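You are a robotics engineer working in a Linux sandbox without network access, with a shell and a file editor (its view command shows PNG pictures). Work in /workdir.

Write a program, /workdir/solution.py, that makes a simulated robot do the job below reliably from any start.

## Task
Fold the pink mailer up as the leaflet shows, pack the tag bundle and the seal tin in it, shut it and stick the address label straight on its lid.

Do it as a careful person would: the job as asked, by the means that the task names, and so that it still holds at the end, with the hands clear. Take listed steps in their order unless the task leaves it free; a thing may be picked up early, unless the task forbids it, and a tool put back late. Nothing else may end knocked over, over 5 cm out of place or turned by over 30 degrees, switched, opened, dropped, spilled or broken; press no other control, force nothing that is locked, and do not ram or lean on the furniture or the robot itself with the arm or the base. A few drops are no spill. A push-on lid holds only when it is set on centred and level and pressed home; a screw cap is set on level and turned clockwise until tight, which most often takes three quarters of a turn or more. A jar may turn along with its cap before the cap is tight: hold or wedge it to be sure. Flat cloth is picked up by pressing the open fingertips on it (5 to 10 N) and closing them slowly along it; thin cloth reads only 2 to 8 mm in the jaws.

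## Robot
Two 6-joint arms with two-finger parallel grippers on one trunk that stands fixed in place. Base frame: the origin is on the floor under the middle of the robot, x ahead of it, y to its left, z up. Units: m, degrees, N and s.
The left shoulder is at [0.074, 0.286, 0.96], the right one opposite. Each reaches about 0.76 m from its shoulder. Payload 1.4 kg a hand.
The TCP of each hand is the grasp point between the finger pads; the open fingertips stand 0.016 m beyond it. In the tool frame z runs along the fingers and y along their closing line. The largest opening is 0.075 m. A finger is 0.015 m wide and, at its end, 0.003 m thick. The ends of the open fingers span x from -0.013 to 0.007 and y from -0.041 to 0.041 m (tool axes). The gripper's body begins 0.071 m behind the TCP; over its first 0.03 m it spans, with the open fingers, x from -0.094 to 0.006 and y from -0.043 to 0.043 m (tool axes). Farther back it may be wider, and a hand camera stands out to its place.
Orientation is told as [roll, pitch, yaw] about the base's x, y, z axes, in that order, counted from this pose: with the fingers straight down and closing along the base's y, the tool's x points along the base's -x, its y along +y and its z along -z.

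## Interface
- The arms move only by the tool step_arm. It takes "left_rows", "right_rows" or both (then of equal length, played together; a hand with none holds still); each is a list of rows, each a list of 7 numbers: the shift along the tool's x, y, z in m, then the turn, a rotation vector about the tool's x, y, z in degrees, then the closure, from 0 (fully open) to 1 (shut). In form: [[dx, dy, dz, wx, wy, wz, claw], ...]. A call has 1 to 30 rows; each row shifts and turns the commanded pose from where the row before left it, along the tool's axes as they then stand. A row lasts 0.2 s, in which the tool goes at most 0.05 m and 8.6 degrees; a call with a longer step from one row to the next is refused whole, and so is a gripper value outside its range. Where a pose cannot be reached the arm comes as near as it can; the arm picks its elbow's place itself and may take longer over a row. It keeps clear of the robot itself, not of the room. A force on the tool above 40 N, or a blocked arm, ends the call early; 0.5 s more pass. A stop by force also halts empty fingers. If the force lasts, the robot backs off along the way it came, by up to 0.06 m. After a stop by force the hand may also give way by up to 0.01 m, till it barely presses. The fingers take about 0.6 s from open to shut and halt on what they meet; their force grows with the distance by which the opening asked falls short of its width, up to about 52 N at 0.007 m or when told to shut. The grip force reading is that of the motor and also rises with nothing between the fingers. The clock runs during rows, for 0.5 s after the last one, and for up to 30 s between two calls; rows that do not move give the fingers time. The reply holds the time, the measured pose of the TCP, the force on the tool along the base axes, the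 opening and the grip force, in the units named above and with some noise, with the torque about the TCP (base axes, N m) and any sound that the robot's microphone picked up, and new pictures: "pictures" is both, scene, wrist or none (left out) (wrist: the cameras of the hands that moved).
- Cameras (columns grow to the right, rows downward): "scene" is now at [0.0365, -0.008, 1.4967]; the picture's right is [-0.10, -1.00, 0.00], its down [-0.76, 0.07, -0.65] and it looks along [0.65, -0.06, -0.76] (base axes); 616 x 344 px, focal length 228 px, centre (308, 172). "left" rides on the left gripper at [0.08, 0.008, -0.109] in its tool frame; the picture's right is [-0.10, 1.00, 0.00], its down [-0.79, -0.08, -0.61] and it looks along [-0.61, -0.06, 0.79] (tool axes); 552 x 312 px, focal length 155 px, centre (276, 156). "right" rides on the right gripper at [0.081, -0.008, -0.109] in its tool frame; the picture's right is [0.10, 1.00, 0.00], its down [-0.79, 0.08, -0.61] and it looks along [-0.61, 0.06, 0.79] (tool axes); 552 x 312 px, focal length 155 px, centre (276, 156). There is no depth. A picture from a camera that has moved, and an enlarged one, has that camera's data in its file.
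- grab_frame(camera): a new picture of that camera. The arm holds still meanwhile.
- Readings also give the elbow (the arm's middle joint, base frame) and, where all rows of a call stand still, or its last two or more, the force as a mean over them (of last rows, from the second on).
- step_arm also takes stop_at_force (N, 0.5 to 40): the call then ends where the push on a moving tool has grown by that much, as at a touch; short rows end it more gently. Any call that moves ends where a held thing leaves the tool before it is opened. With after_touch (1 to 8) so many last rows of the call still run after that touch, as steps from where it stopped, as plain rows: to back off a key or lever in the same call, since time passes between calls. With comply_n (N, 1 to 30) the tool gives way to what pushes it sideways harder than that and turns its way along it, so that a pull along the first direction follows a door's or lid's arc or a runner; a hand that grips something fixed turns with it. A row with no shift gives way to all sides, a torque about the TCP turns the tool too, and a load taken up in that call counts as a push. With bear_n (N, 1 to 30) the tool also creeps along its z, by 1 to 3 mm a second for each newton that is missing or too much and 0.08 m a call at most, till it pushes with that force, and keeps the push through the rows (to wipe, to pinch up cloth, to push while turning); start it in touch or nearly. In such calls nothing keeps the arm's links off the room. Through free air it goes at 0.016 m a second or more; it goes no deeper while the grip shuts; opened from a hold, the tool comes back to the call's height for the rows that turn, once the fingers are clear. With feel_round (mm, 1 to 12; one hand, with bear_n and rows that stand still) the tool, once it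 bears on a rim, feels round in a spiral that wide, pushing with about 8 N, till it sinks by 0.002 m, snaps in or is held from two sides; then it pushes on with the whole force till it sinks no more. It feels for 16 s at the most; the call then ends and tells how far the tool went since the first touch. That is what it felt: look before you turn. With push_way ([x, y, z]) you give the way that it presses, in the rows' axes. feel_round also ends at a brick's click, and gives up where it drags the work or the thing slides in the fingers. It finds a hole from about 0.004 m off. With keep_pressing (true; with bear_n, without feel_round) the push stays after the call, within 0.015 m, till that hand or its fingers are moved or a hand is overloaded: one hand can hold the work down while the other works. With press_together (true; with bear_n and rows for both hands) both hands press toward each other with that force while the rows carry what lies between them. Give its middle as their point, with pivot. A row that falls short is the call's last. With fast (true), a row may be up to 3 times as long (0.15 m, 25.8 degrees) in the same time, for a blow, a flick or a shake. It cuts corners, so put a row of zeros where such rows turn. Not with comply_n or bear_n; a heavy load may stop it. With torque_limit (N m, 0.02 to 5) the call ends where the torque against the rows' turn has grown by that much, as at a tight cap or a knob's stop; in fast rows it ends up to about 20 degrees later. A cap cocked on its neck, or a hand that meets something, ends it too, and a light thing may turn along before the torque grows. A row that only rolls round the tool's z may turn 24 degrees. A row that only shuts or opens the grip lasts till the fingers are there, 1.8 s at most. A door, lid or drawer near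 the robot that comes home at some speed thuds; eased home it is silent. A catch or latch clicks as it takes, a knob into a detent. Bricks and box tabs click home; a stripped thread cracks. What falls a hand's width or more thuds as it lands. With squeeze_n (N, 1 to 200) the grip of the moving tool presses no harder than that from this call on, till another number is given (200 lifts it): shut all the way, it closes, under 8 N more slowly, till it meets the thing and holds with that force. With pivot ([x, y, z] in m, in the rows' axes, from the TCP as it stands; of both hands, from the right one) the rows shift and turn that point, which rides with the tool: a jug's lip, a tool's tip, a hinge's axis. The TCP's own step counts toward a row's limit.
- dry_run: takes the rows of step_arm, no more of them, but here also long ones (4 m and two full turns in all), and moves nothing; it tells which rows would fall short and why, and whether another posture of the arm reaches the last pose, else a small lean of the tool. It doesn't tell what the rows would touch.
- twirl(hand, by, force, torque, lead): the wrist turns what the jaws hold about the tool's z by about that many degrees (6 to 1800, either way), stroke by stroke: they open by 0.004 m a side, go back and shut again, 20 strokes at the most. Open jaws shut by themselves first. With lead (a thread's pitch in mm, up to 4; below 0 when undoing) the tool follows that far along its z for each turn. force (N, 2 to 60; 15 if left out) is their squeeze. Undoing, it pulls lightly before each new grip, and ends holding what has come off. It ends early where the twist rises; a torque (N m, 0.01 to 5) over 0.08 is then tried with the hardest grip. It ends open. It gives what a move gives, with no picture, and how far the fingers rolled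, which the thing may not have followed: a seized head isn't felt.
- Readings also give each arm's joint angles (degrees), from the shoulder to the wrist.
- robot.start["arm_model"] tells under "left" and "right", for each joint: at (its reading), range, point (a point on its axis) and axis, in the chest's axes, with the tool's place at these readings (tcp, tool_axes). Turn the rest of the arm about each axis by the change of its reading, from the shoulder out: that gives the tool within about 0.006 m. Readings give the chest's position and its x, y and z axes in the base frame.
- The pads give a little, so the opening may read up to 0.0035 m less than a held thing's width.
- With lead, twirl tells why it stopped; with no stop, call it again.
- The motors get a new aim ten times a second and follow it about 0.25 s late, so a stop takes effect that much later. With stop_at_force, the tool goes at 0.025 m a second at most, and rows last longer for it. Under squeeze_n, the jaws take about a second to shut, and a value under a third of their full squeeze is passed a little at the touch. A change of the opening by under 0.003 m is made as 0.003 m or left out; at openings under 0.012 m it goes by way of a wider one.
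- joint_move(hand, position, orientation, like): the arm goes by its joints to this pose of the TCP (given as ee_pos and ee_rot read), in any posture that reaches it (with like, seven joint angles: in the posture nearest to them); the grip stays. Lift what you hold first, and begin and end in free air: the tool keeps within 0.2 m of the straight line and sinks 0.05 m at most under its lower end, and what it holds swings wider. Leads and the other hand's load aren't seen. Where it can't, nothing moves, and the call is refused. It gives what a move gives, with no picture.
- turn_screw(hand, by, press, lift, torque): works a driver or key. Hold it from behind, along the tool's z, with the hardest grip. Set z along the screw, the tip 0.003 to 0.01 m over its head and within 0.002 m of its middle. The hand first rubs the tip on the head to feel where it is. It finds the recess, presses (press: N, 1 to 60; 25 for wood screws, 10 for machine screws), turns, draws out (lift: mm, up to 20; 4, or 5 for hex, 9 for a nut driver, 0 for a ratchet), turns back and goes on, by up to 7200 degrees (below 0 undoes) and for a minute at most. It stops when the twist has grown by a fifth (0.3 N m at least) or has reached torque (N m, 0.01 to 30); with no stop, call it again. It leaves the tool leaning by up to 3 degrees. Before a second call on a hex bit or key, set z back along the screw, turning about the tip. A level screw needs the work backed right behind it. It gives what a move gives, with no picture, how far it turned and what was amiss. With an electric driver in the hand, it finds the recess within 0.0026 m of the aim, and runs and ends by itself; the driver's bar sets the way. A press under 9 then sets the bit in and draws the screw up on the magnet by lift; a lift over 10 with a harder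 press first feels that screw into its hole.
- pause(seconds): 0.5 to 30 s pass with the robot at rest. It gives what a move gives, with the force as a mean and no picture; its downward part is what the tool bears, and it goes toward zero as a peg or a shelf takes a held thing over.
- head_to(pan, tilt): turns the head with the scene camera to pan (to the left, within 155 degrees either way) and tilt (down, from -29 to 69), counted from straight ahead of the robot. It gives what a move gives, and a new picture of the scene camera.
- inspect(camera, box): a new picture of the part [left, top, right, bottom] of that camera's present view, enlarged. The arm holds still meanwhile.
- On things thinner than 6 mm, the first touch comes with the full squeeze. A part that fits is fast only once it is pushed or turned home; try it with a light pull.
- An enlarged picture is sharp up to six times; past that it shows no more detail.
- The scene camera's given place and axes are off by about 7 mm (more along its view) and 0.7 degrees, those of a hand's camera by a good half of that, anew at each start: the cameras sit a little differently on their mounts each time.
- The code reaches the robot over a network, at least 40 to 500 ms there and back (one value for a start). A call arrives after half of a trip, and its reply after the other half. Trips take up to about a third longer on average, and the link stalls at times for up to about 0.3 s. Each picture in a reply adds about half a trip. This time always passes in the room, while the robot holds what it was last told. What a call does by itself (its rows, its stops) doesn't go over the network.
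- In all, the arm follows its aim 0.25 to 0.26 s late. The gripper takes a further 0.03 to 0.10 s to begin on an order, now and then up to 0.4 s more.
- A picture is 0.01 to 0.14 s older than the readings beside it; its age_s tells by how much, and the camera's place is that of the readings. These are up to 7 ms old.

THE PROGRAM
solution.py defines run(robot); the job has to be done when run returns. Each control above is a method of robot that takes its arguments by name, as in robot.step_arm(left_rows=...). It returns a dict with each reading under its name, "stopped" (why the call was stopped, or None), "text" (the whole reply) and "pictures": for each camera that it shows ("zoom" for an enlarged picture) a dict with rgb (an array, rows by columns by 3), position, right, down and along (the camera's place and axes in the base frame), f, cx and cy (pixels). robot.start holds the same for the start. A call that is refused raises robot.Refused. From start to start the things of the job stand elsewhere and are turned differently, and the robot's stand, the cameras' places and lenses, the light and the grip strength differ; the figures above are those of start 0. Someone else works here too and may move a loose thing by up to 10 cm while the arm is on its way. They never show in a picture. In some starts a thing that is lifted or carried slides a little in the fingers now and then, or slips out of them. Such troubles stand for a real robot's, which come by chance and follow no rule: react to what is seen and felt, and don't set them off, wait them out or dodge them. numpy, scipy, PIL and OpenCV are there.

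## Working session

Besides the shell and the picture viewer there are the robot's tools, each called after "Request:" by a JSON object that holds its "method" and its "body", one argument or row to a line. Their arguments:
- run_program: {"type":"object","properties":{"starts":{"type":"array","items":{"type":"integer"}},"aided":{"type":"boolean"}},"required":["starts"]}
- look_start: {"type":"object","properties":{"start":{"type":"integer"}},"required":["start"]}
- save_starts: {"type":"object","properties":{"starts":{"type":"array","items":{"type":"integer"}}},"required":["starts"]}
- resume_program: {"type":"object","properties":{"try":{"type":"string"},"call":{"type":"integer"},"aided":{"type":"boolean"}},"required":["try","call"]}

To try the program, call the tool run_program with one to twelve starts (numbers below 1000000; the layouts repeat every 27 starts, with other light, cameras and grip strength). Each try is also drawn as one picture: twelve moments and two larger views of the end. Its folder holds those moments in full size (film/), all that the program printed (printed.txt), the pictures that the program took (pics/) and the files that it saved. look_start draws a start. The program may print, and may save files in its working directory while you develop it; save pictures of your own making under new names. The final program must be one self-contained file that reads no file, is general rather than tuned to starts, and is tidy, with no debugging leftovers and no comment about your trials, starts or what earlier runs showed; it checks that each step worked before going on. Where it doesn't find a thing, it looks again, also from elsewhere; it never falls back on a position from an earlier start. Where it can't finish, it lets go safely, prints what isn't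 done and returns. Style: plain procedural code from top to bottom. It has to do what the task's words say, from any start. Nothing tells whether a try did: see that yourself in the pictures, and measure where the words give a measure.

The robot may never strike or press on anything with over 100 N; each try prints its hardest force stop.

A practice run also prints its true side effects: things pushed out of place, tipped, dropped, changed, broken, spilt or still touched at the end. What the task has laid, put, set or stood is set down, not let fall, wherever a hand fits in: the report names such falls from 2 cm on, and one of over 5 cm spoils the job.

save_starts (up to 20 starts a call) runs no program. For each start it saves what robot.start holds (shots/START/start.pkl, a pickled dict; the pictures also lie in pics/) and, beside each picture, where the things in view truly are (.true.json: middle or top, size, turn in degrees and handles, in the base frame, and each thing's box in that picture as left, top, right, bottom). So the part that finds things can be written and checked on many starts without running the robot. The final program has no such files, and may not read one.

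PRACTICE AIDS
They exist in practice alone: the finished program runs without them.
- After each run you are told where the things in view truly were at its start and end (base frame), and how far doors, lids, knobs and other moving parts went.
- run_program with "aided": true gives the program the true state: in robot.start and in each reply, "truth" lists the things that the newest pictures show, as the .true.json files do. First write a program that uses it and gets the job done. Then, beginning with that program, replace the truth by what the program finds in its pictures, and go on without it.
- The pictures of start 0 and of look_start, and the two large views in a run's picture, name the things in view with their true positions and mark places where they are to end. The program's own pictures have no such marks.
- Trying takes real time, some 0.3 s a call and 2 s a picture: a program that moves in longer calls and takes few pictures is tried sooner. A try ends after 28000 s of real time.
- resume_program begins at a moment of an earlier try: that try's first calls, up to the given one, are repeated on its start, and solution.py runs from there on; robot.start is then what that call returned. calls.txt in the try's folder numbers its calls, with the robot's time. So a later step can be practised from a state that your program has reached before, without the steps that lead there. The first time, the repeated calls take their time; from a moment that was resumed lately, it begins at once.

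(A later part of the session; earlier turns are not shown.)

```bash
cd /workdir && cat src/f_cal.py src/g_room.py
```

```text
#= Finding the arms' flaws
def hand_camera(view,flaws):
    """The camera of a view, placed as the flawed arm truly holds it."""
    hand,cam=view['hand'],view['cam']; tip,R=view['reading']; true_tip,true_R=tip_pose(hand,true_joints(hand,joints(hand,tip,R),flaws,view['sense']))
    return dict(cam,p=true_tip+true_R@((cam['p']-tip)@R+flaws[10:13]),R=true_R@rotation(flaws[13:])@R.T@cam['R'])
def flaws_from(views,box):
    """Both arms' flaws and the blank's true place, from the hand cameras' views of the blank."""
    centre=spot(box,'base',0,50); usual=np.r_[USUAL_FLAWS,USUAL_FLAWS,0,0,0]; spread=np.r_[FLAW_SPREAD,FLAW_SPREAD,0.008,0.008,0.8]; x=np.zeros(len(usual))
    def parts(x):
        values=usual+x*spread
        return dict(left=values[:16],right=values[16:32]),np.r_[values[32:34],0,0,0,values[34]]
    def errors(x,seen):
        flaws,drift=parts(x); found=[x]
        for view,cam,doubt in seen:
            cam,expected=shifted(cam,drift,centre),hand_camera(view,flaws[view['hand']]); R=cam['R']@expected['R'].T
            found.append(np.r_[cam['p']+R@(centre-expected['p'])-centre,rotation_vector(R)]/doubt)
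        return np.concatenate(found)
    for reaches in ((20,12,12,8,4,3),(8,5,3,3)):
        flaws,drift=parts(x); seen=[]
        for view in views:
            cam=shifted(hand_camera(view,flaws[view['hand']]),-drift,centre)
            if not x.any(): cam=dict(cam,p=cam['p']+box['p']-best_places(box,cam,0.05,[0])[0]['p'])
            change,quality=fit(lambda change:(box,shifted(cam,change,centre)),np.zeros(6),[0.015]*3+[4]*3,reaches)
            if quality['agreeing']>50: seen.append((view,shifted(cam,change,centre),np.hypot(quality['doubt']/2,[0.0012]*3+[0.3]*3)))
        x=least_squares(errors,x,args=(seen,),loss='cauchy',f_scale=3,max_nfev=12).x
    flaws,drift=parts(x); sound=np.abs(errors(x,seen)[len(x):]).reshape(-1,6).max(1)<5
    counts=[sum(ok for ok,(view,*_) in zip(sound,seen) if view['hand']==hand) for hand in HANDS]
    return flaws,dict(box,p=centre+turn(Z,drift[5])@(box['p']-centre)+drift[:3],R=turn(Z,drift[5])@box['R']),min(counts)
def viewpoints(hand,centre,count,slant=25):
    """Stances of widely differing joint angles from which the hand's camera looks down on a place."""
    chance=np.random.default_rng(0); axes=STANCES[chance.integers(len(STANCES),size=6000)]
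    sight=axes@turn(Y,-slant)[:,2]; tips=centre-sight*chance.uniform(0.22,0.32,(len(axes),1))-axes@[0.08,0,-0.125]+chance.normal(0,0.03,sight.shape)
    fine=(sight[:,2]<-0.72)&(tips[:,2]>DESK+0.07)&(reachable(hand,tips,axes)>10); tips,axes=tips[fine],axes[fine]
    fine=(headroom(hand,tips,axes,0)>0.05)&(gap(hand,tips,axes,0,thinned(np.r_[around(hand),raised(card(S['box']))]))>0.05); tips,axes=tips[fine],axes[fine]
    if len(tips)<count: raise RuntimeError('the %s hand cannot look from there'%hand)
    rays=centre-tips-axes@[0.08,0,-0.125]; q=joints(hand,tips,axes)*[2,1.5,1,1,1,0.6]; chosen=[np.argmin(rays[:,2]/np.linalg.norm(rays,axis=1)+np.abs(q[:,5])/1000)]
    while len(chosen)<count: chosen.append(cdist(q,q[chosen]).min(1).argmax())
    return [(tips[k],axes[k],0) for k in chosen]
def hand_view(hand):
    """A picture of a hand's camera, with the readings that go with it."""
    wait(0.5); picture=S['robot'].grab_frame(camera=hand)['pictures'][hand]
    return dict(hand=hand,reading=reading(hand),sense=S[hand]['sense'],cam=prepared(camera(picture)))
def seen_by(hand): return hand_camera(hand_view(hand),S[hand]['flaws'])
def rest_head(box):
    """Find how the head camera truly sits, given where the blank truly lies."""
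    S['head flaw']=(np.zeros(6),Z); cam=snapshot(*middle_of(box,S['head'])); centre=spot(box,'base',0,50)
    near=best_places(box,cam,0.06,[0])[0]; first=np.r_[box['p']-near['p'],0,0,0]
    change,quality=fit(lambda change:(box,shifted(cam,change,centre)),first,[0.03]*3+[2]*3,(12,12,8,5,3,3))
    S['head flaw']=(change,centre); log('head',change*[1e3,1e3,1e3,1,1,1],quality)
    return quality['share']>0.6
#= Finding the things on the desk
BOARD_TOP=DESK+0.009
FEEDER_TOP=BOARD_TOP+0.075
def rectangle(left,right,near,far): return np.array([(left,near),(right,near),(right,far),(left,far)])/1000
def disc(radius): return np.array([turn(Z,a)[:2,0] for a in range(0,360,15)])*radius/1000
def grid(centre,half,cell,z):
    steps=np.arange(-round(half/cell),round(half/cell)+1)*cell
    return np.dstack(np.broadcast_arrays(centre[0]+steps[:,None],centre[1]+steps,z))
def overhead(cam,image,points):
    """What an image of this camera shows at a grid of points."""
    uv=project(cam,points).astype('f4'); fine=np.linalg.norm(uv[len(uv)//2,1+len(uv)//2]-uv[len(uv)//2,len(uv)//2])
    return cv2.remap(blur(image.astype('f4'),max(0.3,fine/2.5)),uv,None,cv2.INTER_LINEAR)
def stencil(outline,hole,yaw,cell,size):
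    """A kernel that averages over an outline, without its hole."""
    mask=np.zeros((2*size+1,2*size+1),'u1')
    for corners,value in ((outline,255),(hole,0)):
        if corners is not None: cv2.fillPoly(mask,[np.round(((corners@turn(Z,yaw)[:2,:2].T/cell*(1-0.5*cell/np.abs(corners).max())+size)[:,::-1])*16).astype('i4')],value,cv2.LINE_AA,4)
    return (mask/mask.sum()).astype('f4')
def colours(cam):
    """Maps of the white, pale, dark and teal parts of a picture, whatever the light."""
    red,blue,light=tints(cam['rgb']); wood=cam['wood']>0.5
    warmth,usual=(np.percentile((red-blue)[wood],70),np.median(light[wood])) if wood.mean()>0.03 else (0.38,115)
    white=ramp(warmth-red+blue,0.2,0.34)*ramp(light/usual,0.8,1.25)*(1-cam['pink'])
    pale=ramp(-red-blue,-0.14,-0.09)*ramp(red,-0.06,0)*(1-cam['wood'])*ramp(light/usual,0.4,0.7)
    return dict(white=white,pale=pale,dark=ramp(-light/usual,-0.85,-0.6),teal=ramp(-red,0.02,0.14)*ramp(-blue,-0.16,-0.08))
# Each thing's symmetry, and its looks from above as (colour, weight, outline, hole).
LOOKS={'label':(360,[('white',1,rectangle(-30,30,-42.5,42.5),None),('white',-0.6,rectangle(-38,38,-50,50),rectangle(-30,30,-42.5,42.5)),('dark',0.7,rectangle(-58,58,-16,98),rectangle(-32,32,-44,44))]),
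'tag bundle':(180,[('white',1.3,rectangle(-38,38,-21,21),None),('white',-1.3,rectangle(-46,46,-29,29),rectangle(-38,38,-21,21))]),
'seal tin':(1,[('teal',2.2,disc(21),None),('teal',-2.2,disc(32),disc(23))])}
LOOKS['stuck label']=(180,[(colour,1.3*np.sign(weight),*area) for colour,weight,*area in LOOKS['label'][1][:2]])
LOOKS['packed tag bundle']=(180,[('pale',*layer[1:]) for layer in LOOKS['tag bundle'][1]])
def search(name,cam,centre,half,cell,yaws):
    layers=LOOKS[name][1]; size=int(max(np.linalg.norm(layer[2],axis=1).max() for layer in layers)/cell)+2; points=grid(centre,half+size*cell,cell,centre[2])
    maps=colours(cam); views={colour:overhead(cam,maps[colour],points) for colour,*_ in layers}; points=points[size:-size,size:-size]; options=[]
    for yaw in yaws:
        score=sum(weight*cv2.matchTemplate(views[colour],stencil(outline,hole,yaw,cell,size),cv2.TM_CCORR) for colour,weight,outline,hole in layers)
        score=blur(score,0.002/cell); options.append((-score.max(),dict(p=points.reshape(-1,3)[score.argmax()],R=turn(Z,yaw),score=score.max())))
    return cheapest(options)[1]
def locate(name,cam,centre,half):
    """The place near centre that looks most like this thing, with a score near 1 if it is there."""
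    symmetry=LOOKS[name][0]; rough=search(name,cam,centre,half,0.003,range(0,symmetry,10))
    return search(name,cam,rough['p'],0.008,0.001,heading(rough['R'])+np.arange(-9,10,1.5)*(symmetry>1) if symmetry>1 else [0])
def placed(thing,points): return thing['p']+points@thing['R'].T
def block(xs,ys,zs): return np.array([(x,y,z) for x in xs for y in ys for z in zs],float)/1000
def place_feeder(label):
    """Note the feeder, which stands under the label's inner end, and the label's sticky free end."""
    sides=np.linspace(-60,60,9); points=block(sides,sides+41,(0,-20,-40,-60)); shell=(np.abs(points[:,:2]-[0,0.041]).max(1)>0.059)|(points[:,2]==0)
    end=np.r_[block(range(-36,37,12),[-26],[0]),block(range(-30,31,10),[-42],[0])]
    S['label']=label; S['feeder']=thick(placed(label,points[shell]),0.002); S['room']=np.r_[S['fixed'],S['feeder'],thick(placed(label,end),0.003)]
def front_edge(cam):
    """The desk's front edge, as its inward normal and that normal's product with its points."""
    light=tints(cam['rgb'])[2]; top=cam['wood']*ramp(light/np.median(light[cam['wood']>0.5]),0.55,0.75)
    points=grid((0.45,0),0.45,0.002,DESK)[50:250,50::3]; wood,pink=overhead(cam,top,points),overhead(cam,cam['pink'],points); found=[]
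    for j in range(wood.shape[1]):
        i=np.argmax(np.convolve(wood[:,j],np.ones(15)/15,'valid')>0.8)
        if i>10 and pink[i-10:i+5,j].max()<0.3 and wood[i-10:i-4,j].max()<0.3: found.append(points[i+8,j]-X*0.002*(wood[i-6:i+9,j].sum()-0.5))
    if len(found)<12: raise RuntimeError('found no edge of the desk')
    found=np.array(found); pairs=np.random.default_rng(0).integers(len(found),size=(200,2))
    normals=[unit(np.cross(found[max(pair)]-found[min(pair)],Z)) for pair in pairs if pair[0]!=pair[1]]; starts=[found[a] for a,b in pairs if a!=b]
    on_line=max((np.abs((found-start)@normal)<0.003 for normal,start in zip(normals,starts)),key=np.sum)
    slope,at=np.polyfit(found[on_line,1],found[on_line,0],1); normal=unit([1,-slope,0])
    # A dark moulding carries the top on beyond the veneer.
    return normal,normal[0]*at-0.057
def inside_edge(points): return points@S['edge'][0]-S['edge'][1]
def map_desk(cam):
    """Note how much room each place on the desk has, and where things stand in the hands' way."""
    points=grid((0.4,0),0.7,0.005,DESK); label=S['label']; local=(points-label['p'])@label['R']
    bare=(overhead(cam,cam['wood'],points)>0.4)|(overhead(cam,cv2.dilate(silhouette(frames(S['box']),cam),np.ones((7,7))),points)>0.1)|(inside_edge(points)<0.2)
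    board=(np.abs(local[...,0])<0.087)&(np.abs(local[...,1]+0.045)<0.162); clutter=cv2.morphologyEx((~bare).astype('u1'),cv2.MORPH_OPEN,np.ones((4,4)))>0
    # The board's things hide the desk behind them, but nothing stands there.
    shade=np.zeros(cam['pink'].shape,'u1'); corners=placed(label,np.r_[block((-90,90),(-210,120),(-84,-55)),block((-65,65),(-45,105),[0])])
    cv2.fillConvexPoly(shade,cv2.convexHull(project(cam,corners).astype('i4')),1); clutter&=overhead(cam,cv2.dilate(shade,np.ones((5,5))),points)<0.1
    S['space']=distance_transform_edt(~(clutter|board))*0.005
    rim=points[(np.abs(distance_transform_edt(clutter)-3)<0.5)&(np.abs(points[...,1])<0.62)&(points[...,0]<0.82)]; rim=rim[np.unique(np.round(rim/0.035),axis=0,return_index=True)[1]]
    S['fixed']=np.concatenate([thick(rim+Z*z+X*0.2*z,0.02) for z in (0.02,0.07,0.12,0.17,0.22)])
    place_feeder(label)
def space(places):
    """The distance to the nearest thing on the desk, from places given as x + iy."""
    return sample(S['space'],np.stack([places.imag+0.7,places.real+0.3],-1)/0.005)
def snapshot(centre=None,half=0.):
    """A picture of the head camera: all of it, or enlarged to what lies within half of centre."""
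    if centre is None: picture=S['robot'].grab_frame(camera='scene')['pictures']['scene']
    else: picture=enlarged(centre,half)
    cam=shifted(camera(picture),*S['head flaw'])
    return prepared(dict(cam,robot=robot_in(cam)))
def robot_in(cam):
    """A generous mask of where the arms and their mounting plate show in a picture."""
    mask=np.zeros(cam['rgb'].shape[:2],'u1'); cv2.fillConvexPoly(mask,project(cam,block((60,160),(-450,450),[865])[[0,1,3,2]]).astype('i4'),1)
    for hand in HANDS:
        balls=shape(hand,*where(hand),S[hand]['claw']); sizes=cam['f']*(balls[:,3]*1.4+0.016)/np.maximum((balls[:,:3]-cam['p'])@cam['R'][:,2],0.1)
        for (u,v),size in zip(np.clip(project(cam,balls[:,:3]),-9999,9999),sizes): cv2.circle(mask,(int(u),int(v)),int(size),1,-1)
    return mask
def enlarged(centre,half):
    cam=S['head']; height,width=cam['rgb'].shape[:2]; tall=np.clip(cam['f']*half/((centre-cam['p'])@cam['R'][:,2]),height/12,height/2); size=np.array([tall*width/height,tall])
    middle=np.clip(project(cam,centre),size,[width,height]-size)
    return S['robot'].inspect(camera='scene',box=[int(v) for v in (*(middle-size),*(middle+size))])['pictures']['zoom']
def middle_of(box,cam):
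    """Where to point the head camera, and how widely, to see all of the mailer."""
    points=card(box)[:,:3]; uv=project(cam,points); low,high=uv.min(0),uv.max(0); depth=(box['p']-cam['p'])@cam['R'][:,2]
    return cam['p']+depth*cam['R']@[*((low+high)/2-cam['centre'])/cam['f'],1],max((high-low)*[0.56,1])/2*depth/cam['f']+0.045
def find_mailer(box,cam):
    """Where on the desk a mailer in this state lies, from a wide picture."""
    points=grid((0.42,0.05),0.5,0.005,DESK); pink=cv2.morphologyEx((overhead(cam,cam['pink'],points)>0.5).astype('u1'),cv2.MORPH_OPEN,np.ones((5,5)))
    count,patches,sizes,_=cv2.connectedComponentsWithStats(pink)
    if count<2: raise RuntimeError('cannot see the mailer')
    centre=points[patches==1+sizes[1:,cv2.CC_STAT_AREA].argmax()].mean(0); box=dict(box,p=box['p']*Z+centre*[1,1,0])
    options=[refined(state,cam,[0.03,0.03,8,0.01]+[0.01]*len(CREASES),(6,4,3))[0] for state in best_places(box,cam,0.16,range(0,360,5))[:6]]
    return max(options,key=lambda state:likeness(state,cam))
```

```bash
cd /workdir && cat src/h_acts.py src/i_fold.py
```

```text
#= Looking, and trying until it is done
def look(*moved,others=(),tilt=0.01):
    """Fit the mailer to a new picture. The creases named may have any angle."""
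    guess=S['box']; others=[*others,*S.pop('maybe',())]; cam=snapshot(*middle_of(guess,S['head'])); box,quality=estimate([guess,*others],cam,moved,tilt)
    log_if(quality['share']<0.65,'poor look %.2f'%quality['share'],true_text(box))
    if quality['share']<0.65 and all(map(is_parked,HANDS)):
        near=box if quality['share']>0.5 else find_mailer(guess,snapshot()); cam=snapshot(*middle_of(near,S['head'])); flat=level(near)
        others=[level(box)]+([] if S['locked'] else [tipped(flat,angle,back=angle) for angle in (15,30,45,60)])
        box,quality=max([(box,quality),estimate([near,*others],cam,moved,3)],key=lambda option:likeness(option[0],cam))
    S['box']=box if tilt>1 or tilt_of(box)>8 else level(box)
    log_look(cam,[guess,*others],moved,tilt,quality)
def is_parked(hand): return np.linalg.norm(S[hand]['goal'][0]-parked(hand)[0])<0.001
def put_back(hand):
    """Set what the hand carries down where it was taken."""
    stance=S[hand]['load']; S[hand]['load']=None; tip,R=S[hand]['goal']
    go(hand,(np.maximum(tip,(stance[0]+0.08)*Z-[1,1,0]),R,1)); travel(hand,lifted_by(stance,0.08,1),0.05); go(hand,lifted_by(stance,0.001,1),step=0.01,hold=1); go(hand,stance,hold=3)
def let_go():
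    """Take both hands off whatever they touch, and park them."""
    for hand in sorted(HANDS,key=lambda hand:S[hand]['grip'] is not None):
        if is_parked(hand): continue
        take_stock(hand)
        for _ in range(3):
            try:
                if S[hand]['load']: put_back(hand)
                if S[hand]['grip'] or opening(hand)>0.003: go(hand,(None,None,closure(opening(hand)+0.018)),hold=3,squeeze_n=200)
                S[hand]['grip']=None; tip,R=S[hand]['goal']; ways=[tip+0.05*unit(lift*Z-R[:,2]) for lift in (0,0.7,2)]
                go(hand,(cheapest([(trouble(hand,end,R,1,around(hand)),end) for end in ways])[1],R,None),squeeze_n=200); park(hand); break
            except RuntimeError as snag: print('While letting go, %s.'%snag)
def insist(what,done,action,*arguments,moved=(),tries=4):
    """Act, step back and look, until it is done."""
    for _ in range(tries):
        if done(): return
        log('==',what)
        try: action(*arguments); park()
        except RuntimeError as snag: print('While trying to %s, %s.'%(what,snag)); log('SNAG',snag); let_go()
        look(*moved)
    if not done(): raise RuntimeError('could not '+what)
def bent(name,least): return lambda:S['box'][name]>least
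#= Holding the mailer
def fingertips(claw):
    half=CORNERS/[1,2,1]; apart=Y*(0.0015+0.0375*(1-claw))
    return np.r_[half+apart,half-apart]
def best_stance(hand,tips,axes,claw,things,extra=0):
    fine=reachable(hand,tips,axes)>2; tips,axes,extra=tips[fine],axes[fine],np.broadcast_to(extra,fine.shape)[fine]
    if not fine.any(): return np.inf,None
    cost=trouble(hand,tips,axes,claw,thinned(things),0.022)+shortfall(reachable(hand,tips-0.04*axes[:,:,2],axes),6)+extra+1+axes[:,2,2]; k=cost.argmin()
    return cost[k],(tips[k],axes[k],claw)
def plan_press(hand,points,things,tilts=(0,18,32,45)):
    """The shut fingertips set on one of these points."""
    axes=leanings(tilts,8); lowest=(CORNERS@axes[:,2].T).min(0)[:,None]*Z
    return cheapest([best_stance(hand,point-lowest,axes,1,things,rank/5) for rank,point in enumerate(points)])
def plan_hold(hand,spots,things):
    """The fingertips set on the flat card; wide apart if there is room, so that it cannot turn."""
    box=S['box']; axes=np.array([turn(Z,a)@turn(Y,lean)@DOWN for a in range(0,360,15) for lean in range(-45,46,15)])
    lowest=(fingertips(0.3)@axes[:,2].T).min(0)[:,None]*Z; span=np.abs(axes[:,:,1]@box['R'])*26; points=[spot(box,'base',x,y,0.75) for x,y in spots]
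    cost,shut=plan_press(hand,points,things)
    return cheapest([(cost+6,shut)]+[best_stance(hand,points[k]-lowest,axes,0.3,things,k/5+99*((abs(y)+span[:,1]>48)|(abs(x)+span[:,0]>198))) for k,(x,y) in enumerate(spots)])
def hover(hand,stance,height=0.008):
    above=(stance[0]+height*Z,*stance[1:3]); travel(hand,drawn_back(above,0.035)); go(hand,above); settle(hand,2)
def hold(hand,stance,force=15,height=0.008):
    hover(hand,stance,height); go(hand,[(*stance,-Z*force*k/3) for k in range(4)],step=0.008)
    log_lag(hand,'hold')
def plan_prop(hand,xs,angle,things):
    """Open jaws with one fingertip on the base and the other against the back wall."""
    box=dict(S['box'],back=angle); normal=frames(box)['back'][0][:,2]; line=STANCES[:,:,1]@box['R']; line*=np.sign(line[:,2:]); options=[]
    fine=(line[:,2]>0.34)&(line[:,2]<0.6)&(line[:,1]>0.6); axes,line=STANCES[fine],line[fine]@box['R'].T; backward=box['R'][:,1]
    for rank,x in enumerate(xs):
        tips=spot(box,'base',x,0,0.75)-(fingertips(0)@axes[:,2].T).min(0)[:,None]*Z
        tips+=((spot(box,'back',0,56,0.75)-tips)@normal-(normal@axes@fingertips(0).T).min(1))[:,None]*backward/(backward@normal)
        beyond=np.abs((tips+0.039*line-box['p'])@box['R'][:,0])>0.072
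        room=np.minimum(gap(hand,tips,axes,0,card(box,branch('lid'))),gap(hand,tips-line*0.0375*0.45,axes,0.45,card(S['box'],branch('back')))+0.004)
        options.append(best_stance(hand,tips,axes,0,things,rank/5+99*beyond+shortfall(room,0.012)))
    return cheapest(options)
def narrowed(stance,claw):
    """A stance of open jaws, closed so that the lower finger stays where it is."""
    tip,R=stance[:2]
    return tip-R[:,1]*np.sign(R[2,1])*0.0375*claw,R,claw
def gripping(box,grip,claw=1):
    """The stance of a grip, which is a panel's name and the jaws' place and axes on that panel."""
    R,p=frames(box)[grip[0]]
    return p+R@grip[1],R@grip[2],claw
def grip_at(box,name,stance):
    R,p=frames(box)[name]
    return name,(stance[0]-p)@R,R.T@stance[1]
def wall_grip(x,lean,roll): return 'front',np.array([x/1000,-0.088,0]),turn(X,90)@turn(Y,lean)@turn(Z,roll)@DOWN
def entry_of(box,grip,**angles):
    """Open jaws before and astride a panel, set as if its crease had this angle."""
    stance=gripping(box,grip)[0],gripping(dict(box,**angles),grip)[1],0.45
    return [drawn_back(stance,0.05),stance]
def wall_entry(grip): return entry_of(S['box'],grip,front=max(S['box']['front'],70))
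def plan_grip(hand,xs,states,things,leans=(15,25,35,45)):
    """A grip on the front wall that can follow the mailer through these states."""
    near=np.r_[raised(card(S['box'],all_but('front'))),S['room']]; things=thinned(things); options=[]
    for rank,x in enumerate(xs):
        for lean,roll in [(lean,roll) for lean in leans for roll in (0,180)]:
            grip=wall_grip(x,-SIDE[hand]*lean,roll); cost=3*worst(hand,wall_entry(grip),near,0.018)+worst(hand,[gripping(state,grip) for state in states],things,0.022)
            options.append((cost+rank/5+abs(lean)/60,grip))
    return cheapest(options)
def plan_side_grip(hand,states,things):
    """A grip on this hand's locked side wall that can follow the mailer through these states."""
    near=np.r_[raised(card(S['box'],all_but(*side_parts(hand)))),S['room']]; things=thinned(things); options=[]
    for y,lean,roll in [(y,lean,roll) for y in (0,-15) for lean in (10,20,30,40) for roll in (90,-90)]:
        grip='base',np.array([-83.4*SIDE[hand],y,32])/1000,turn(X,lean)@turn(Z,roll)@DOWN
        options.append((3*worst(hand,wall_entry(grip),near,0.018)+worst(hand,[gripping(state,grip) for state in states],things,0.022)+lean/60-y/30,grip))
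    return cheapest(options)
def take(hand,grip,entry):
    travel(hand,entry[0]); go(hand,entry[1]); settle(hand)
    S[hand]['grip']=grip; go(hand,(None,None,1),hold=2); log('grip',hand,grip[0],grip[1],'opening',opening(hand))
    if opening(hand)<S.get('card',0)*0.4-0.0001: raise RuntimeError('the jaws missed the '+grip[0])
def grip_wall(hand,grip): take(hand,grip,wall_entry(grip))
def carry(hand,states,force=0,hold=1):
    """Take the gripped mailer through these states, bearing down with force."""
    go(hand,[(*gripping(state,S[hand]['grip']),-force*Z) for state in states],step=0.012,swing=4,hold=hold); S['box']=dict(states[-1])
def release(hand):
    go(hand,(None,None,1)); go(hand,(None,None,0.3),hold=2); S[hand]['grip']=None; back_off(hand,0.055)
#= Bending a crease with a fingertip
def springs_back_to(angle): return max(0,0.6*(angle-12))
def crease_moment(name,rest,angle):
    """About the moment in N m that bends a crease from rest to this angle."""
    return np.ptp(PANELS[name]['outline']@PANELS[name]['axis'])*np.clip((angle-rest)/(12+rest/1.5),0,1)
def standoff(point,axes,normal,balls):
    """How far from a panel the fingertip is when it touches, and how much sooner the wedge does."""
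    faces=WEDGE[:,:3]@np.swapaxes(axes,-1,-2); rate=(faces@normal+1e-9)[...,None]; crossing=(WEDGE[:,3:]-faces@(balls[:,:3]-point).T)/rate
    leave=np.where(rate>0,crossing,np.inf).min(-2); hit=leave>np.where(rate<0,crossing,-np.inf).max(-2); own=(normal@axes@CORNERS.T).max(-1)
    return own+CARD/2,np.maximum(0,np.where(hit,leave,0).max(-1)-own)
def off_panel(tip,normal): return np.maximum(tip-0.012*normal,[-1,-1,DESK+0.008])
def smoothest(hand,stations):
    """One stance from each station, so that the sum of costs and joint travel is least."""
    angles=[joints(hand,tips,axes)*[1,1,1,1,1,0.7] for tips,axes,*_ in stations]; total=stations[0][2]; links_back=[]
    for before,after,station in zip(angles,angles[1:],stations[1:]):
        step=total+cdist(after,before,'sqeuclidean')/30**2; links_back.append(step.argmin(1)); total=step.min(1)+station[2]
    picks=[total.argmin()]
    for link in links_back[::-1]: picks.insert(0,link[picks[0]])
    return total.min(),picks
def plan_push(hand,spots,states,moments,leave_at,side=1,things=NOTHING):
    """A fingertip's way that pushes one of the spots through these states of the mailer."""
    still=[n for n in NAMES if np.allclose(card(states[0],[n]),card(states[-1],[n]))]; moving=[card(state,all_but(*still)) for state in states]
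    things=thinned(np.r_[raised(card(states[0],still)),S['room'],things]); options=[]
    for rank,(name,x,y) in enumerate(spots):
        stations=[]
        for k,(state,own) in enumerate(zip(states,moving)):
            point,normal=spot(state,name,x,y),side*frames(state)[name][0][:,2]; axes=STANCES[reachable(hand,point,STANCES)>1]
            if not len(axes): break
            near,sooner=standoff(point,axes,normal,own); tips=point-normal*(near+sooner)[:,None]
            cost=trouble(hand,tips,axes,1,things)+shortfall(gap(hand,tips,axes,1,own,False),0.02)+(sooner/0.007)**2+shortfall(tips[:,2]-DESK,0.006)+1-axes[:,:,2]@unit([0.3,-0.4*SIDE[hand],-1])
            if k in (0,leave_at): cost+=trouble(hand,off_panel(tips,normal)-0.045*axes[:,:,2],axes,1,np.r_[things,own],0.012)
            stations.append((tips,axes,cost,normal,point))
        else:
            cost,picks=smoothest(hand,stations); options.append((cost/len(states)+rank/8,[(s[0][i],s[1][i],*s[3:]) for s,i in zip(stations,picks)]))
    cost,line=cheapest(options)
    if line is None: raise RuntimeError('the %s hand cannot reach the %s'%(hand,spots[0][0]))
    lever=np.median([np.linalg.norm(b[3]-a[3])/np.linalg.norm(b[2]-a[2]) for a,b in zip(line,line[1:])]); way=[(tip,R,1,normal*moment/lever) for (tip,R,normal,_),moment in zip(line,moments)]
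    def away(tip,R,normal,_): return [drawn_back((off_panel(tip,normal),R,1),far) for far in (0,0.045)]
    easing=[(*way[k][:3],way[k][3]*max(0,k-leave_at-1)/(len(way)-leave_at)/2) for k in range(len(way)-2,leave_at-1,-1)]
    return cost,dict(enter=away(*line[0])[::-1],way=way,leave=easing+away(*line[leave_at]),swept=raised(np.concatenate(moving)))
def bending(box,name,angle):
    """The mailer while one crease is pushed to an angle; the lid gives way under a wing."""
    give=np.interp(angle,[60,100,150],[15,4,-8])*ramp(angle-box[name],0,20) if 'wing' in name else 0
    return dict(box,lid=box['lid']+give,**{name:angle}) if give else dict(box,**{name:angle})
def plan_fold(hand,box,name,spots,top,things=NOTHING):
    angles=np.linspace(box[name],top,max(3,int((top-box[name])/18)+2)); leave_at=max(0,np.sum(angles<springs_back_to(top)-5)-1)
    return plan_push(hand,spots,[bending(box,name,a) for a in angles],[crease_moment(name,box[name],a) for a in angles],leave_at,1,things)
def taken_by(hand,plan): return np.r_[sweep(hand,plan['way']+plan['leave']),plan['swept'],S['room']]
def enter(hand,plan):
    travel(hand,plan['enter'][0]); go(hand,plan['enter'][1]); settle(hand)
def lean_in(hand,most=4):
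    """Push harder, by at most so many newtons, while the fingertip stays behind its aim."""
    push=S[hand]['push']; give=np.radians(np.sum((unit(push)@jacobian(hand,S[hand]['q']))**2/STIFFNESS)); more=0
    for _ in range(3):
        behind=lag(hand)@unit(push)
        if behind<0.002 or more>=most: break
        more=min(most,more+behind/give); go(hand,(None,None,None,push+more*unit(push)),hold=1)
def bend(hand,plan):
    go(hand,plan['way'],step=0.012,hold=1); lean_in(hand); wait(5); log_lag(hand,'bend'); log_peek(); go(hand,plan['leave'],step=0.015)
def follow(hand,way,most):
    """Go through the stances two at a time, pushing toward where the fingertip should be."""
    more=np.zeros(3)
    for k in range(0,len(way),2):
        go(hand,[(*stance[:3],stance[3]+more) for stance in way[k:k+2]],step=0.01); J=jacobian(hand,S[hand]['q'])
        more=more+0.7*np.linalg.solve(np.radians(J/STIFFNESS@J.T)+0.002*np.eye(3),lag(hand)); more*=min(1,most/np.linalg.norm(more))
#= Getting ready
def survey():
    """Find the feeder, the desk's edge and the free room."""
    cam=S['head']=snapshot(); rough=locate('label',cam,(0.55,-0.2,FEEDER_TOP),0.3)
    S['label']=locate('label',snapshot(rough['p'],0.13),rough['p'],0.02); S['edge']=front_edge(cam); map_desk(cam)
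    log_survey(cam)
    if S['label']['score']<0.9: raise RuntimeError('cannot see the label')
def get_ready():
    """Clear the view, find the mailer, and learn the flaws of arms and cameras on it."""
    S['box']=dict(lying_at(0.45,0.1,-90),**dict.fromkeys(CREASES,0)); S['head flaw']=(np.zeros(6),Z); park()
    S['reply']=S['robot'].head_to(pan=0,tilt=58); S['head']=snapshot(); S['box']=find_mailer(S['box'],S['head']); survey()
    for _ in range(3):
        rest_head(S['box']); before=S['box']; views=[]
        for hand in HANDS:
            for stance in sorted(viewpoints(hand,spot(before,'base',0,40),10),key=lambda stance:joints(hand,*stance[:2])[5]): travel(hand,stance,0.05); views.append(hand_view(hand))
            park(hand)
        look()
        if np.linalg.norm(S['box']['p']-before['p'])>0.004: continue
        flaws,S['box'],count=flaws_from(views,before); log_flaws(views,before,flaws,count)
        if count>=6 and rest_head(S['box']): break
    else: raise RuntimeError('could not measure the arms against the mailer')
    for hand in HANDS: S[hand]['flaws']=flaws[hand]
    survey(); look()
#= Sliding the mailer on the desk
< truncated lines 205-274 >
...by its wing: drawn from the edge to its goal, and with its back wall raised."""
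    flat=dict(flat,**{'left wing':bend}); goal=dict(flat,p=goal['p'],R=goal['R']); path=[on_the_way(flat,goal,share) for share in (0,0.3,0.6,1)]
    drawn=[tipped(state,-angle,-min(0.113,inside_edge(state['p']))) for state,angle in zip(path,np.linspace(tilt,13,4))]
    return drawn,[dict(goal,back=angle) for angle in np.linspace(20,top,4)]
def on_the_way(a,b,share): return dict(b,**dict(zip('pR',between((a['p'],a['R']),(b['p'],b['R']),share))))
def plan_wing(flat,tilt):
    room=thinned(S['room']); options=[]
    for goal in (home(),station(0.39,0.13,-90)):
        for slant,bend,top in [(slant,bend,top) for slant in (0,8,16,26) for bend in (20,26,33) for top in (75,65,55)]:
            grip=wing_grip(slant); drawn,arc=wing_states(flat,tilt,goal,bend,top); entry=entry_of(over_edge(flat,tilt),grip,**{'left wing':bend})
            cost=worst('left',entry+[gripping(state,grip) for state in drawn+arc],room)+bend/15+(75-top)/8
            options.append((cost,(grip,entry,drawn,arc)))
    return cheapest(options)
def lift_lid():
    """Tilt the blank over the desk's edge, pinch a wing, draw it back and lift the lid by that."""
    goal=edge_station(); insist("slide the blank to the desk's edge",lambda:off_goal(goal)[0]<1.3,nudge,goal,tries=14)
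    flat=S['box']; entry=affordable(plan_wing(flat,20),'pinch the wing')[1]
    things=np.r_[sweep('left',entry),raised(card(over_edge(flat,21))),S['room']]; points=[spot(flat,'base',x,y,0.75) for y in (-103,-96,-90) for x in (20,50,-30)]
    pressing=affordable(plan_press('right',[p for p in points if inside_edge(p)<-0.016] or points,things,(0,18,32,40,48,55)),'tilt the blank',40)
    flat,tilt=seesaw(flat,pressing); grip,entry,drawn,arc=affordable(plan_wing(flat,tilt),'pinch the wing'); S['box']=over_edge(flat,tilt)
    take('left',grip,entry); log_peek(); go('right',(pressing[0]+0.008*Z,pressing[1],1),step=0.004); back_off('right'); park('right')
    carry('left',drawn+arc[:1]); look(others=[flat],tilt=3); seen=level(S['box'])
    if S['box']['back']-tilt_of(S['box'])<8: raise RuntimeError('the wing slipped out')
    S['card']=opening('left')
    arc=[dict(state,p=seen['p'],R=seen['R']) for state in arc]; grip=S['left']['grip']=grip_at(arc[0],'left wing',S['left']['goal'])
    things=np.concatenate([sweep('left',[gripping(state,grip) for state in arc]),S['room']]+[raised(card(state)) for state in arc])
    hold('right',affordable(plan_hold('right',[(50,-15),(70,-25),(110,-15)],things),'hold the blank'),height=0.015)
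    carry('left',arc[1:],hold=20); log_peek(); carry('left',[dict(arc[0],back=springs_back_to(arc[-1]['back'])+4)]); release('left'); back_off('right')
def bend_back(top):
    """Hold the blank down and push its back wall over to this angle."""
    box=S['box']; spots=[('back',-70,102),('lid',-60,135),('lid',-70,165)]
    plan=plan_fold('left',box,'back',spots,top)[1]; holding=affordable(plan_hold('right',[(60,-25),(110,-15),(130,0),(150,0),(170,0)],np.r_[taken_by('left',plan),raised(card(box))]),'hold the mailer')
    plan=affordable(plan_fold('left',box,'back',spots,top,sweep('right',[holding])),'bend the back wall over')
    hold('right',holding); enter('left',plan); bend('left',plan); box['back']=min(83,springs_back_to(top)); back_off('right')
def station(x,y,yaw,ideal_reach=0.12):
    """The mailer at a place near (x, y) that leaves it on the desk and clear of other things."""
    states=[dict(S['box'],**lying_at(max(x+dx,S['edge'][1]+0.07),y+dy,yaw)) for dx in (0,-0.015,-0.03) for dy in np.arange(-0.02,ideal_reach,0.01)]
    def cost(state):
        balls=card(state); low=balls[balls[:,2]<BOARD_TOP+0.005]
        return max(0,0.03-space(planar(low)).min(),0.02-(cdist(balls[:,:3],S['room'][:,:3])-S['room'][:,3]).min())*5+np.hypot(*(state['p'][:2]-[x,y]))
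    return min(states,key=cost)
def home(): return station(0.39,0.13,-80)
def tip_onto_lid():
    flat=S['box']; top=flat['back']-8; states=[flat]+[tipped(flat,tilt,back=top) for tilt in np.linspace(0,top,5)[1:]]
    plan=affordable(plan_push('left',[('lid',x,y) for y in (190,160) for x in (-40,0)],states,[0,0.03,0.03,0.03,0.25],4,-1),'tip the mailer')
    enter('left',plan); go('left',plan['way']+plan['leave'],step=0.015); S['box']=states[-1]; park()
    look('back',others=[flat]+[tipped(flat,top+more,back=top+more) for more in (-8,8)],tilt=5)
def raise_front():
    """Tip the mailer onto its lid, pinch the front wall, and keep that upright while setting it down."""
    if tilt_of(S['box'])<20: tip_onto_lid()
    now=S['box']; flat=level(now); options=[]
    if tilt_of(now)<20: S['box']=flat; raise RuntimeError('the mailer did not stay tipped')
    S['box']=flat; goal=home(); S['box']=now
    _,y,z=(spot(now,'front',0,-113.3)-flat['p'])@flat['R']*1000; tilt=np.arcsin(np.clip((z-57)/112,0,1))
    def over(box,grip,y,z,claw): return spot(box,'base',grip[0],y,z),box['R']@turn(Y,grip[1])@turn(Z,grip[2])@DOWN,claw
    path=[on_the_way(flat,goal,share) for share in (0.2,0.6,0.9,1)]
    for grip in [(x,lean,roll) for x in (45,-45) for lean in (0,15,30,45) for roll in (0,180)]:
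        way=[over(flat,grip,y+13,z+25,0.3),over(flat,grip,y+13,z-28,0.3),over(flat,grip,y+13,z-28,1)]
        way+=[over(box,grip,56-112*np.cos(t),112*np.sin(t)+29,1) for box,t in zip(path,np.linspace(tilt,0,4))]+[over(goal,grip,-56,29,0.3),over(goal,grip,-62,85,0.3)]
        options.append((worst('right',way,around('right'))+grip[1]/60+(grip[0]<0)/2,(grip,way)))
    grip,way=affordable(cheapest(options),'pinch the front wall')
    travel('right',way[0]); go('right',way[1]); settle('right'); S['right']['grip']=grip; go('right',way[2],hold=2); log('opening',opening('right')); log_peek()
    go('right',way[3:7],step=0.012,hold=20); log_peek(); go('right',way[7],hold=2); S['right']['grip']=None; go('right',way[8]); S['box']=dict(goal,front=48)
#= The ears
def fold_back_ear(hand):
    box=S['box']; s=-SIDE[hand]; name=hand+' back ear'; other=OTHER[hand]; held=dict(box,back=86); spots=[(name,s*120,75)]
    things=np.r_[taken_by(hand,plan_fold(hand,held,name,spots,135)[1]),raised(card(held,all_but('back',*branch('lid'))))]
    prop=affordable(plan_prop(other,[-s*10,-s*30,-s*50],86,things),'prop the back wall')
    plan=affordable(plan_fold(hand,held,name,spots,135,sweep(other,[prop])),'fold the '+name)
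    hold(other,narrowed(prop,0.45),14); go(other,[(*narrowed(prop,claw),-14*Z) for claw in np.linspace(0.45,0,5)[1:]]); S['box']=held
    enter(hand,plan); bend(hand,plan); held[name]=80; park(hand)
    go(other,(*narrowed(prop,0.45),-5*Z)); back_off(other); held['back']=box['back']
def fold_front_ear(hand):
    box=S['box']; s=-SIDE[hand]; name=hand+' front ear'; other=OTHER[hand]; held=dict(box,front=80); spots=[(name,s*120,-85)]
    things=np.r_[taken_by(hand,plan_fold(hand,held,name,spots,128)[1]),raised(card(box,branch('back')))]
    grip=affordable(plan_grip(other,[s*20,-s*25,-s*40],[held,dict(box,front=90)],things),'hold the front wall')
    plan=affordable(plan_fold(hand,held,name,spots,128,sweep(other,[gripping(held,grip)])),'fold the '+name)
    grip_wall(other,grip); carry(other,[held],12); enter(hand,plan); bend(hand,plan); S['box'][name]=80; park(hand)
    release(other); S['box']['front']=max(box['front'],55)
#= The side walls
def direction(angle): return np.array([np.cos(np.radians(angle)),np.sin(np.radians(angle))])
def straddle(box,s,upper,lean,width,push,y=-5):
    """Jaws across side s, given by the upper or inner fingertip's (x, z) and their width in mm."""
    middle=upper+direction(-lean)*width/2
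    return spot(box,'base',s*middle[0],y,middle[1]),box['R']@turn(Y,s*lean)@turn(X,22)@turn(Z,90)@DOWN,closure(width/1000),box['R']@[s*push[0],0,push[1]]
def raising(box,s,k):
    """The k-th of seven stances that lift a side from underneath."""
    angle,out,width=((14,38,0),(26,38,0),(40,38,0),(52,36,0),(64,30,30),(77,24,45),(90,20,45))[k]; normal=direction(angle+90)
    return straddle(box,s,[85.8,0]+direction(angle)*(63+out)-normal*3,55,width,normal*1.9,np.interp(angle,[14,52],[-30,-5]))
def rolling(box,s):
    """One finger stays outside the wall while the other rolls the lining over the ears."""
    way=[]
    for angle in (115,140,165,190):
        normal=direction(angle+90); way.append(straddle(box,s,[85.8,58.7]+direction(angle)*24-normal,55,45,np.minimum(normal*6,[-2,9])))
    return way
def locking(box,s):
    """Crease the rim, take the lining down inside, and pinch and rock it until its tabs click."""
    stations=[(53,53,20,(-2,-14)),(35,36,34,(0,-5)),(15,31,44,(0,-2)),(-4,28,48,(0,-1)),(-4,14,49,(0,0)),(-4,0,50,(0,0)),(3,7,50,(0,0)),(8,7,50,(0,0)),(8,0,50,(0,-2)),(0,0,50,(0,-2))]; way=[]
    for lean,ajar,depth,push in stations:
        upper=[80.4,59]-depth*direction(90-ajar); way.append(straddle(box,s,upper,lean,max(5,(87-upper[0])/direction(lean)[0])+8*(lean>50),push))
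    return way
def lifted(box):
    """The mailer held up for a finger to get under a side: only its front, while it is limp."""
    return dict(box,p=box['p']+0.04*Z) if S['locked'] else tipped(box,22,front=68)
def side_ways(hand,start,end):
    """The mailer's states and the hand's stances, from under the side to half way up."""
    s=-SIDE[hand]; states=[on_the_way(start,end,share) for share in (0,0.1,0.4,0.7,1)]
    way=[raising(state,s,k) for k,state in enumerate(states)]; tip,R=way[0][:2]
    return states,[(tip+start['R']@[s*x,0,z],R,1) for x,z in ((0.032,0.03),(0.032,-0.012),(0,-0.012),(0,0))],way
def side_station(hand):
    """Where to lift the mailer for a finger to get under a side, and where to close that side."""
    s=-SIDE[hand]; room=thinned(S['room']); options=[]
    for y,yaw in [(y,yaw) for y in (0.15,0.17,0.2,0.23) for yaw in (-90,-82,-98)]:
        end=dict(station(0.385,y,yaw),front=90); cost=worst(hand,[raising(end,s,k) for k in (3,5,6)]+rolling(end,s)+locking(end,s),room)+abs(yaw+90)/20+abs(y-0.15)*20
        for aside,up in [(aside,up) for aside in (0,0.04,0.08) for up in (0,0.04,0.08)[:3 if S['locked'] else 1]]:
            start=dict(end,p=end['p']+[0,-SIDE[hand]*aside,up]); _,entry,way=side_ways(hand,start,end)
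            options.append((cost+worst(hand,entry+way,room)+10*(aside+up),(start,end)))
    return affordable(cheapest(options),'close the %s side'%hand)
def raise_side(hand,start,end):
    """Lift the gripped mailer, get a finger under its side and bend that up while setting it down."""
    s=-SIDE[hand]; other=OTHER[hand]; box=S['box']; states,entry,way=side_ways(hand,start,end)
    if S['locked']: carry(other,[dict(box,p=box['p']+0.02*Z),lifted(start)])
    else: carry(other,[dict(box,front=80),dict(start,front=80),tipped(start,12,front=68),lifted(start)])
    log_peek(); travel(hand,entry[0]); go(hand,entry[1:],step=0.012); carry(other,states[:1],0 if S['locked'] else 6)
    move({hand:way,other:[(*gripping(state,S[other]['grip']),-6*Z*(state['p'][2]<DESK+0.002)) for state in states]},step=0.012); carry(other,[end],14)
    follow(hand,[raising(end,s,5),raising(end,s,6)],3); go(hand,[raising(end,s,k)[:3] for k in (5,4,3,2)]); S['box'][hand+' wall']=50; back_off(hand)
def push_upright(hand):
    box=S['box']; states=[dict(box,back=angle) for angle in np.linspace(box['back']-5,98,3)]
    plan=affordable(plan_push(hand,[('lid',-SIDE[hand]*65,y) for y in (200,150)],states,[0,0.04,0.1],0,things=around(hand)),'push the back wall upright')
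    enter(hand,plan); go(hand,plan['way'],step=0.012,hold=15); log_peek(); go(hand,plan['leave']); box['back']=85
def meeting(box,hand):
    """The way from outside a half raised side to where its lining lies over the ears."""
    s=-SIDE[hand]
    if box[hand+' rim']+box[hand+' lining']>40: way=[straddle(box,s,np.array([x,26])-70*direction(-55),55,70,(push,0)) for x,push in ((135,0),(105,-1),(88,-2))]+rolling(box,s)[2:]
    else: way=[raising(box,s,k) for k in range(int(np.clip(box[hand+' wall']/13-1.7,0,4)),7)]+rolling(box,s)
    return [drawn_back(way[0],0.05),way[0][:3]],way[1:]
def lock_side(hand):
    """Roll the lining over the ears and rock it until its tabs click into the base."""
    box=S['box']; entry,way=meeting(box,hand); travel(hand,entry[0]); go(hand,entry[1]); settle(hand); follow(hand,way,3); log_peek()
    way=locking(box,-SIDE[hand]); S['heard']=''
    go(hand,way[0],step=0.008,hold=12); log_peek(); go(hand,way[1:4],step=0.008,hold=1); log_peek(); go(hand,way[4:6],step=0.002,hold=3)
    for _ in range(2):
        go(hand,way[6:8],hold=2); go(hand,way[8],hold=3); go(hand,way[9],hold=2)
        if 'click' in S['heard']: break
    else: go(hand,(None,None,1),hold=3)
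    log('heard',S['heard']); log_peek(); go(hand,(None,None,0.65),hold=3); back_off(hand,0.07); box.update(dict.fromkeys(side_parts(hand),90),front=88,back=88)
def stays_closed(hand):
    """Whether a side that no hand holds stands closed; if its tabs are out, it springs open."""
    parts=side_parts(hand); sprung=dict(S['box'],**dict(zip(parts,(50,42,60,80,80))),front=88 if S['locked'] else 52)
    look(*parts[:3],others=[sprung]); wall,rim,lining=(S['box'][n] for n in parts[:3])
    return wall>80 and wall+rim+lining>255
def close_side(hand):
    s=-SIDE[hand]; other=OTHER[hand]; wall=hand+' wall'; start,end=side_station(hand); states=side_ways(hand,start,end)[0]
    things=np.r_[sweep(hand,[raising(end,s,4)]+rolling(end,s)+locking(end,s)),S['room']]
    states=[lifted(start)]+states
    grip_wall(other,affordable(plan_side_grip(other,states,things) if S['locked'] else plan_grip(other,[-s*20,-s*30,-s*40],states,things),'hold the mailer'))
    if S['box'][wall]<25: raise_side(hand,start,end)
    else: carry(other,[dict(S['box'],front=85),dict(end,front=85),end]); carry(other,[end],14)
    park(hand); look(wall)
    if S['box'][wall]<25: raise RuntimeError('the side slipped off the finger')
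    if S['box']['back']<82: push_upright(hand)
    lock_side(hand); park(hand); release(other); park(other)
    if 'click' in S['heard'] or stays_closed(hand):
        S['box'].update(dict.fromkeys(side_parts(hand),90),front=88,back=88); S['locked']|={'front','back',*side_parts(hand)}
def fold_up():
    step('ready',get_ready)
    step('back',insist,'lift the lid',bent('back',17),lift_lid,moved=['back'])
    step('half',insist,'raise the back wall',bent('back',42),bend_back,108,moved=['back'])
    step('front',insist,'raise the front wall',bent('front',30),raise_front,moved=['front','back'])
    step('over',insist,'stand the back wall up',bent('back',76),bend_back,152,moved=['back'])
    for hand in ('right','left'): step('b'+hand,insist,'fold the %s back ear'%hand,bent(hand+' back ear',58),fold_back_ear,hand,moved=[hand+' back ear'])
    for hand in ('right','left'): step('f'+hand,insist,'fold the %s front ear'%hand,bent(hand+' front ear',58),fold_front_ear,hand,moved=['front',hand+' front ear'])
    for hand in HANDS: step('s'+hand,insist,'close the %s side'%hand,lambda:hand+' wall' in S['locked'],close_side,hand,moved=side_parts(hand)[:3])
```

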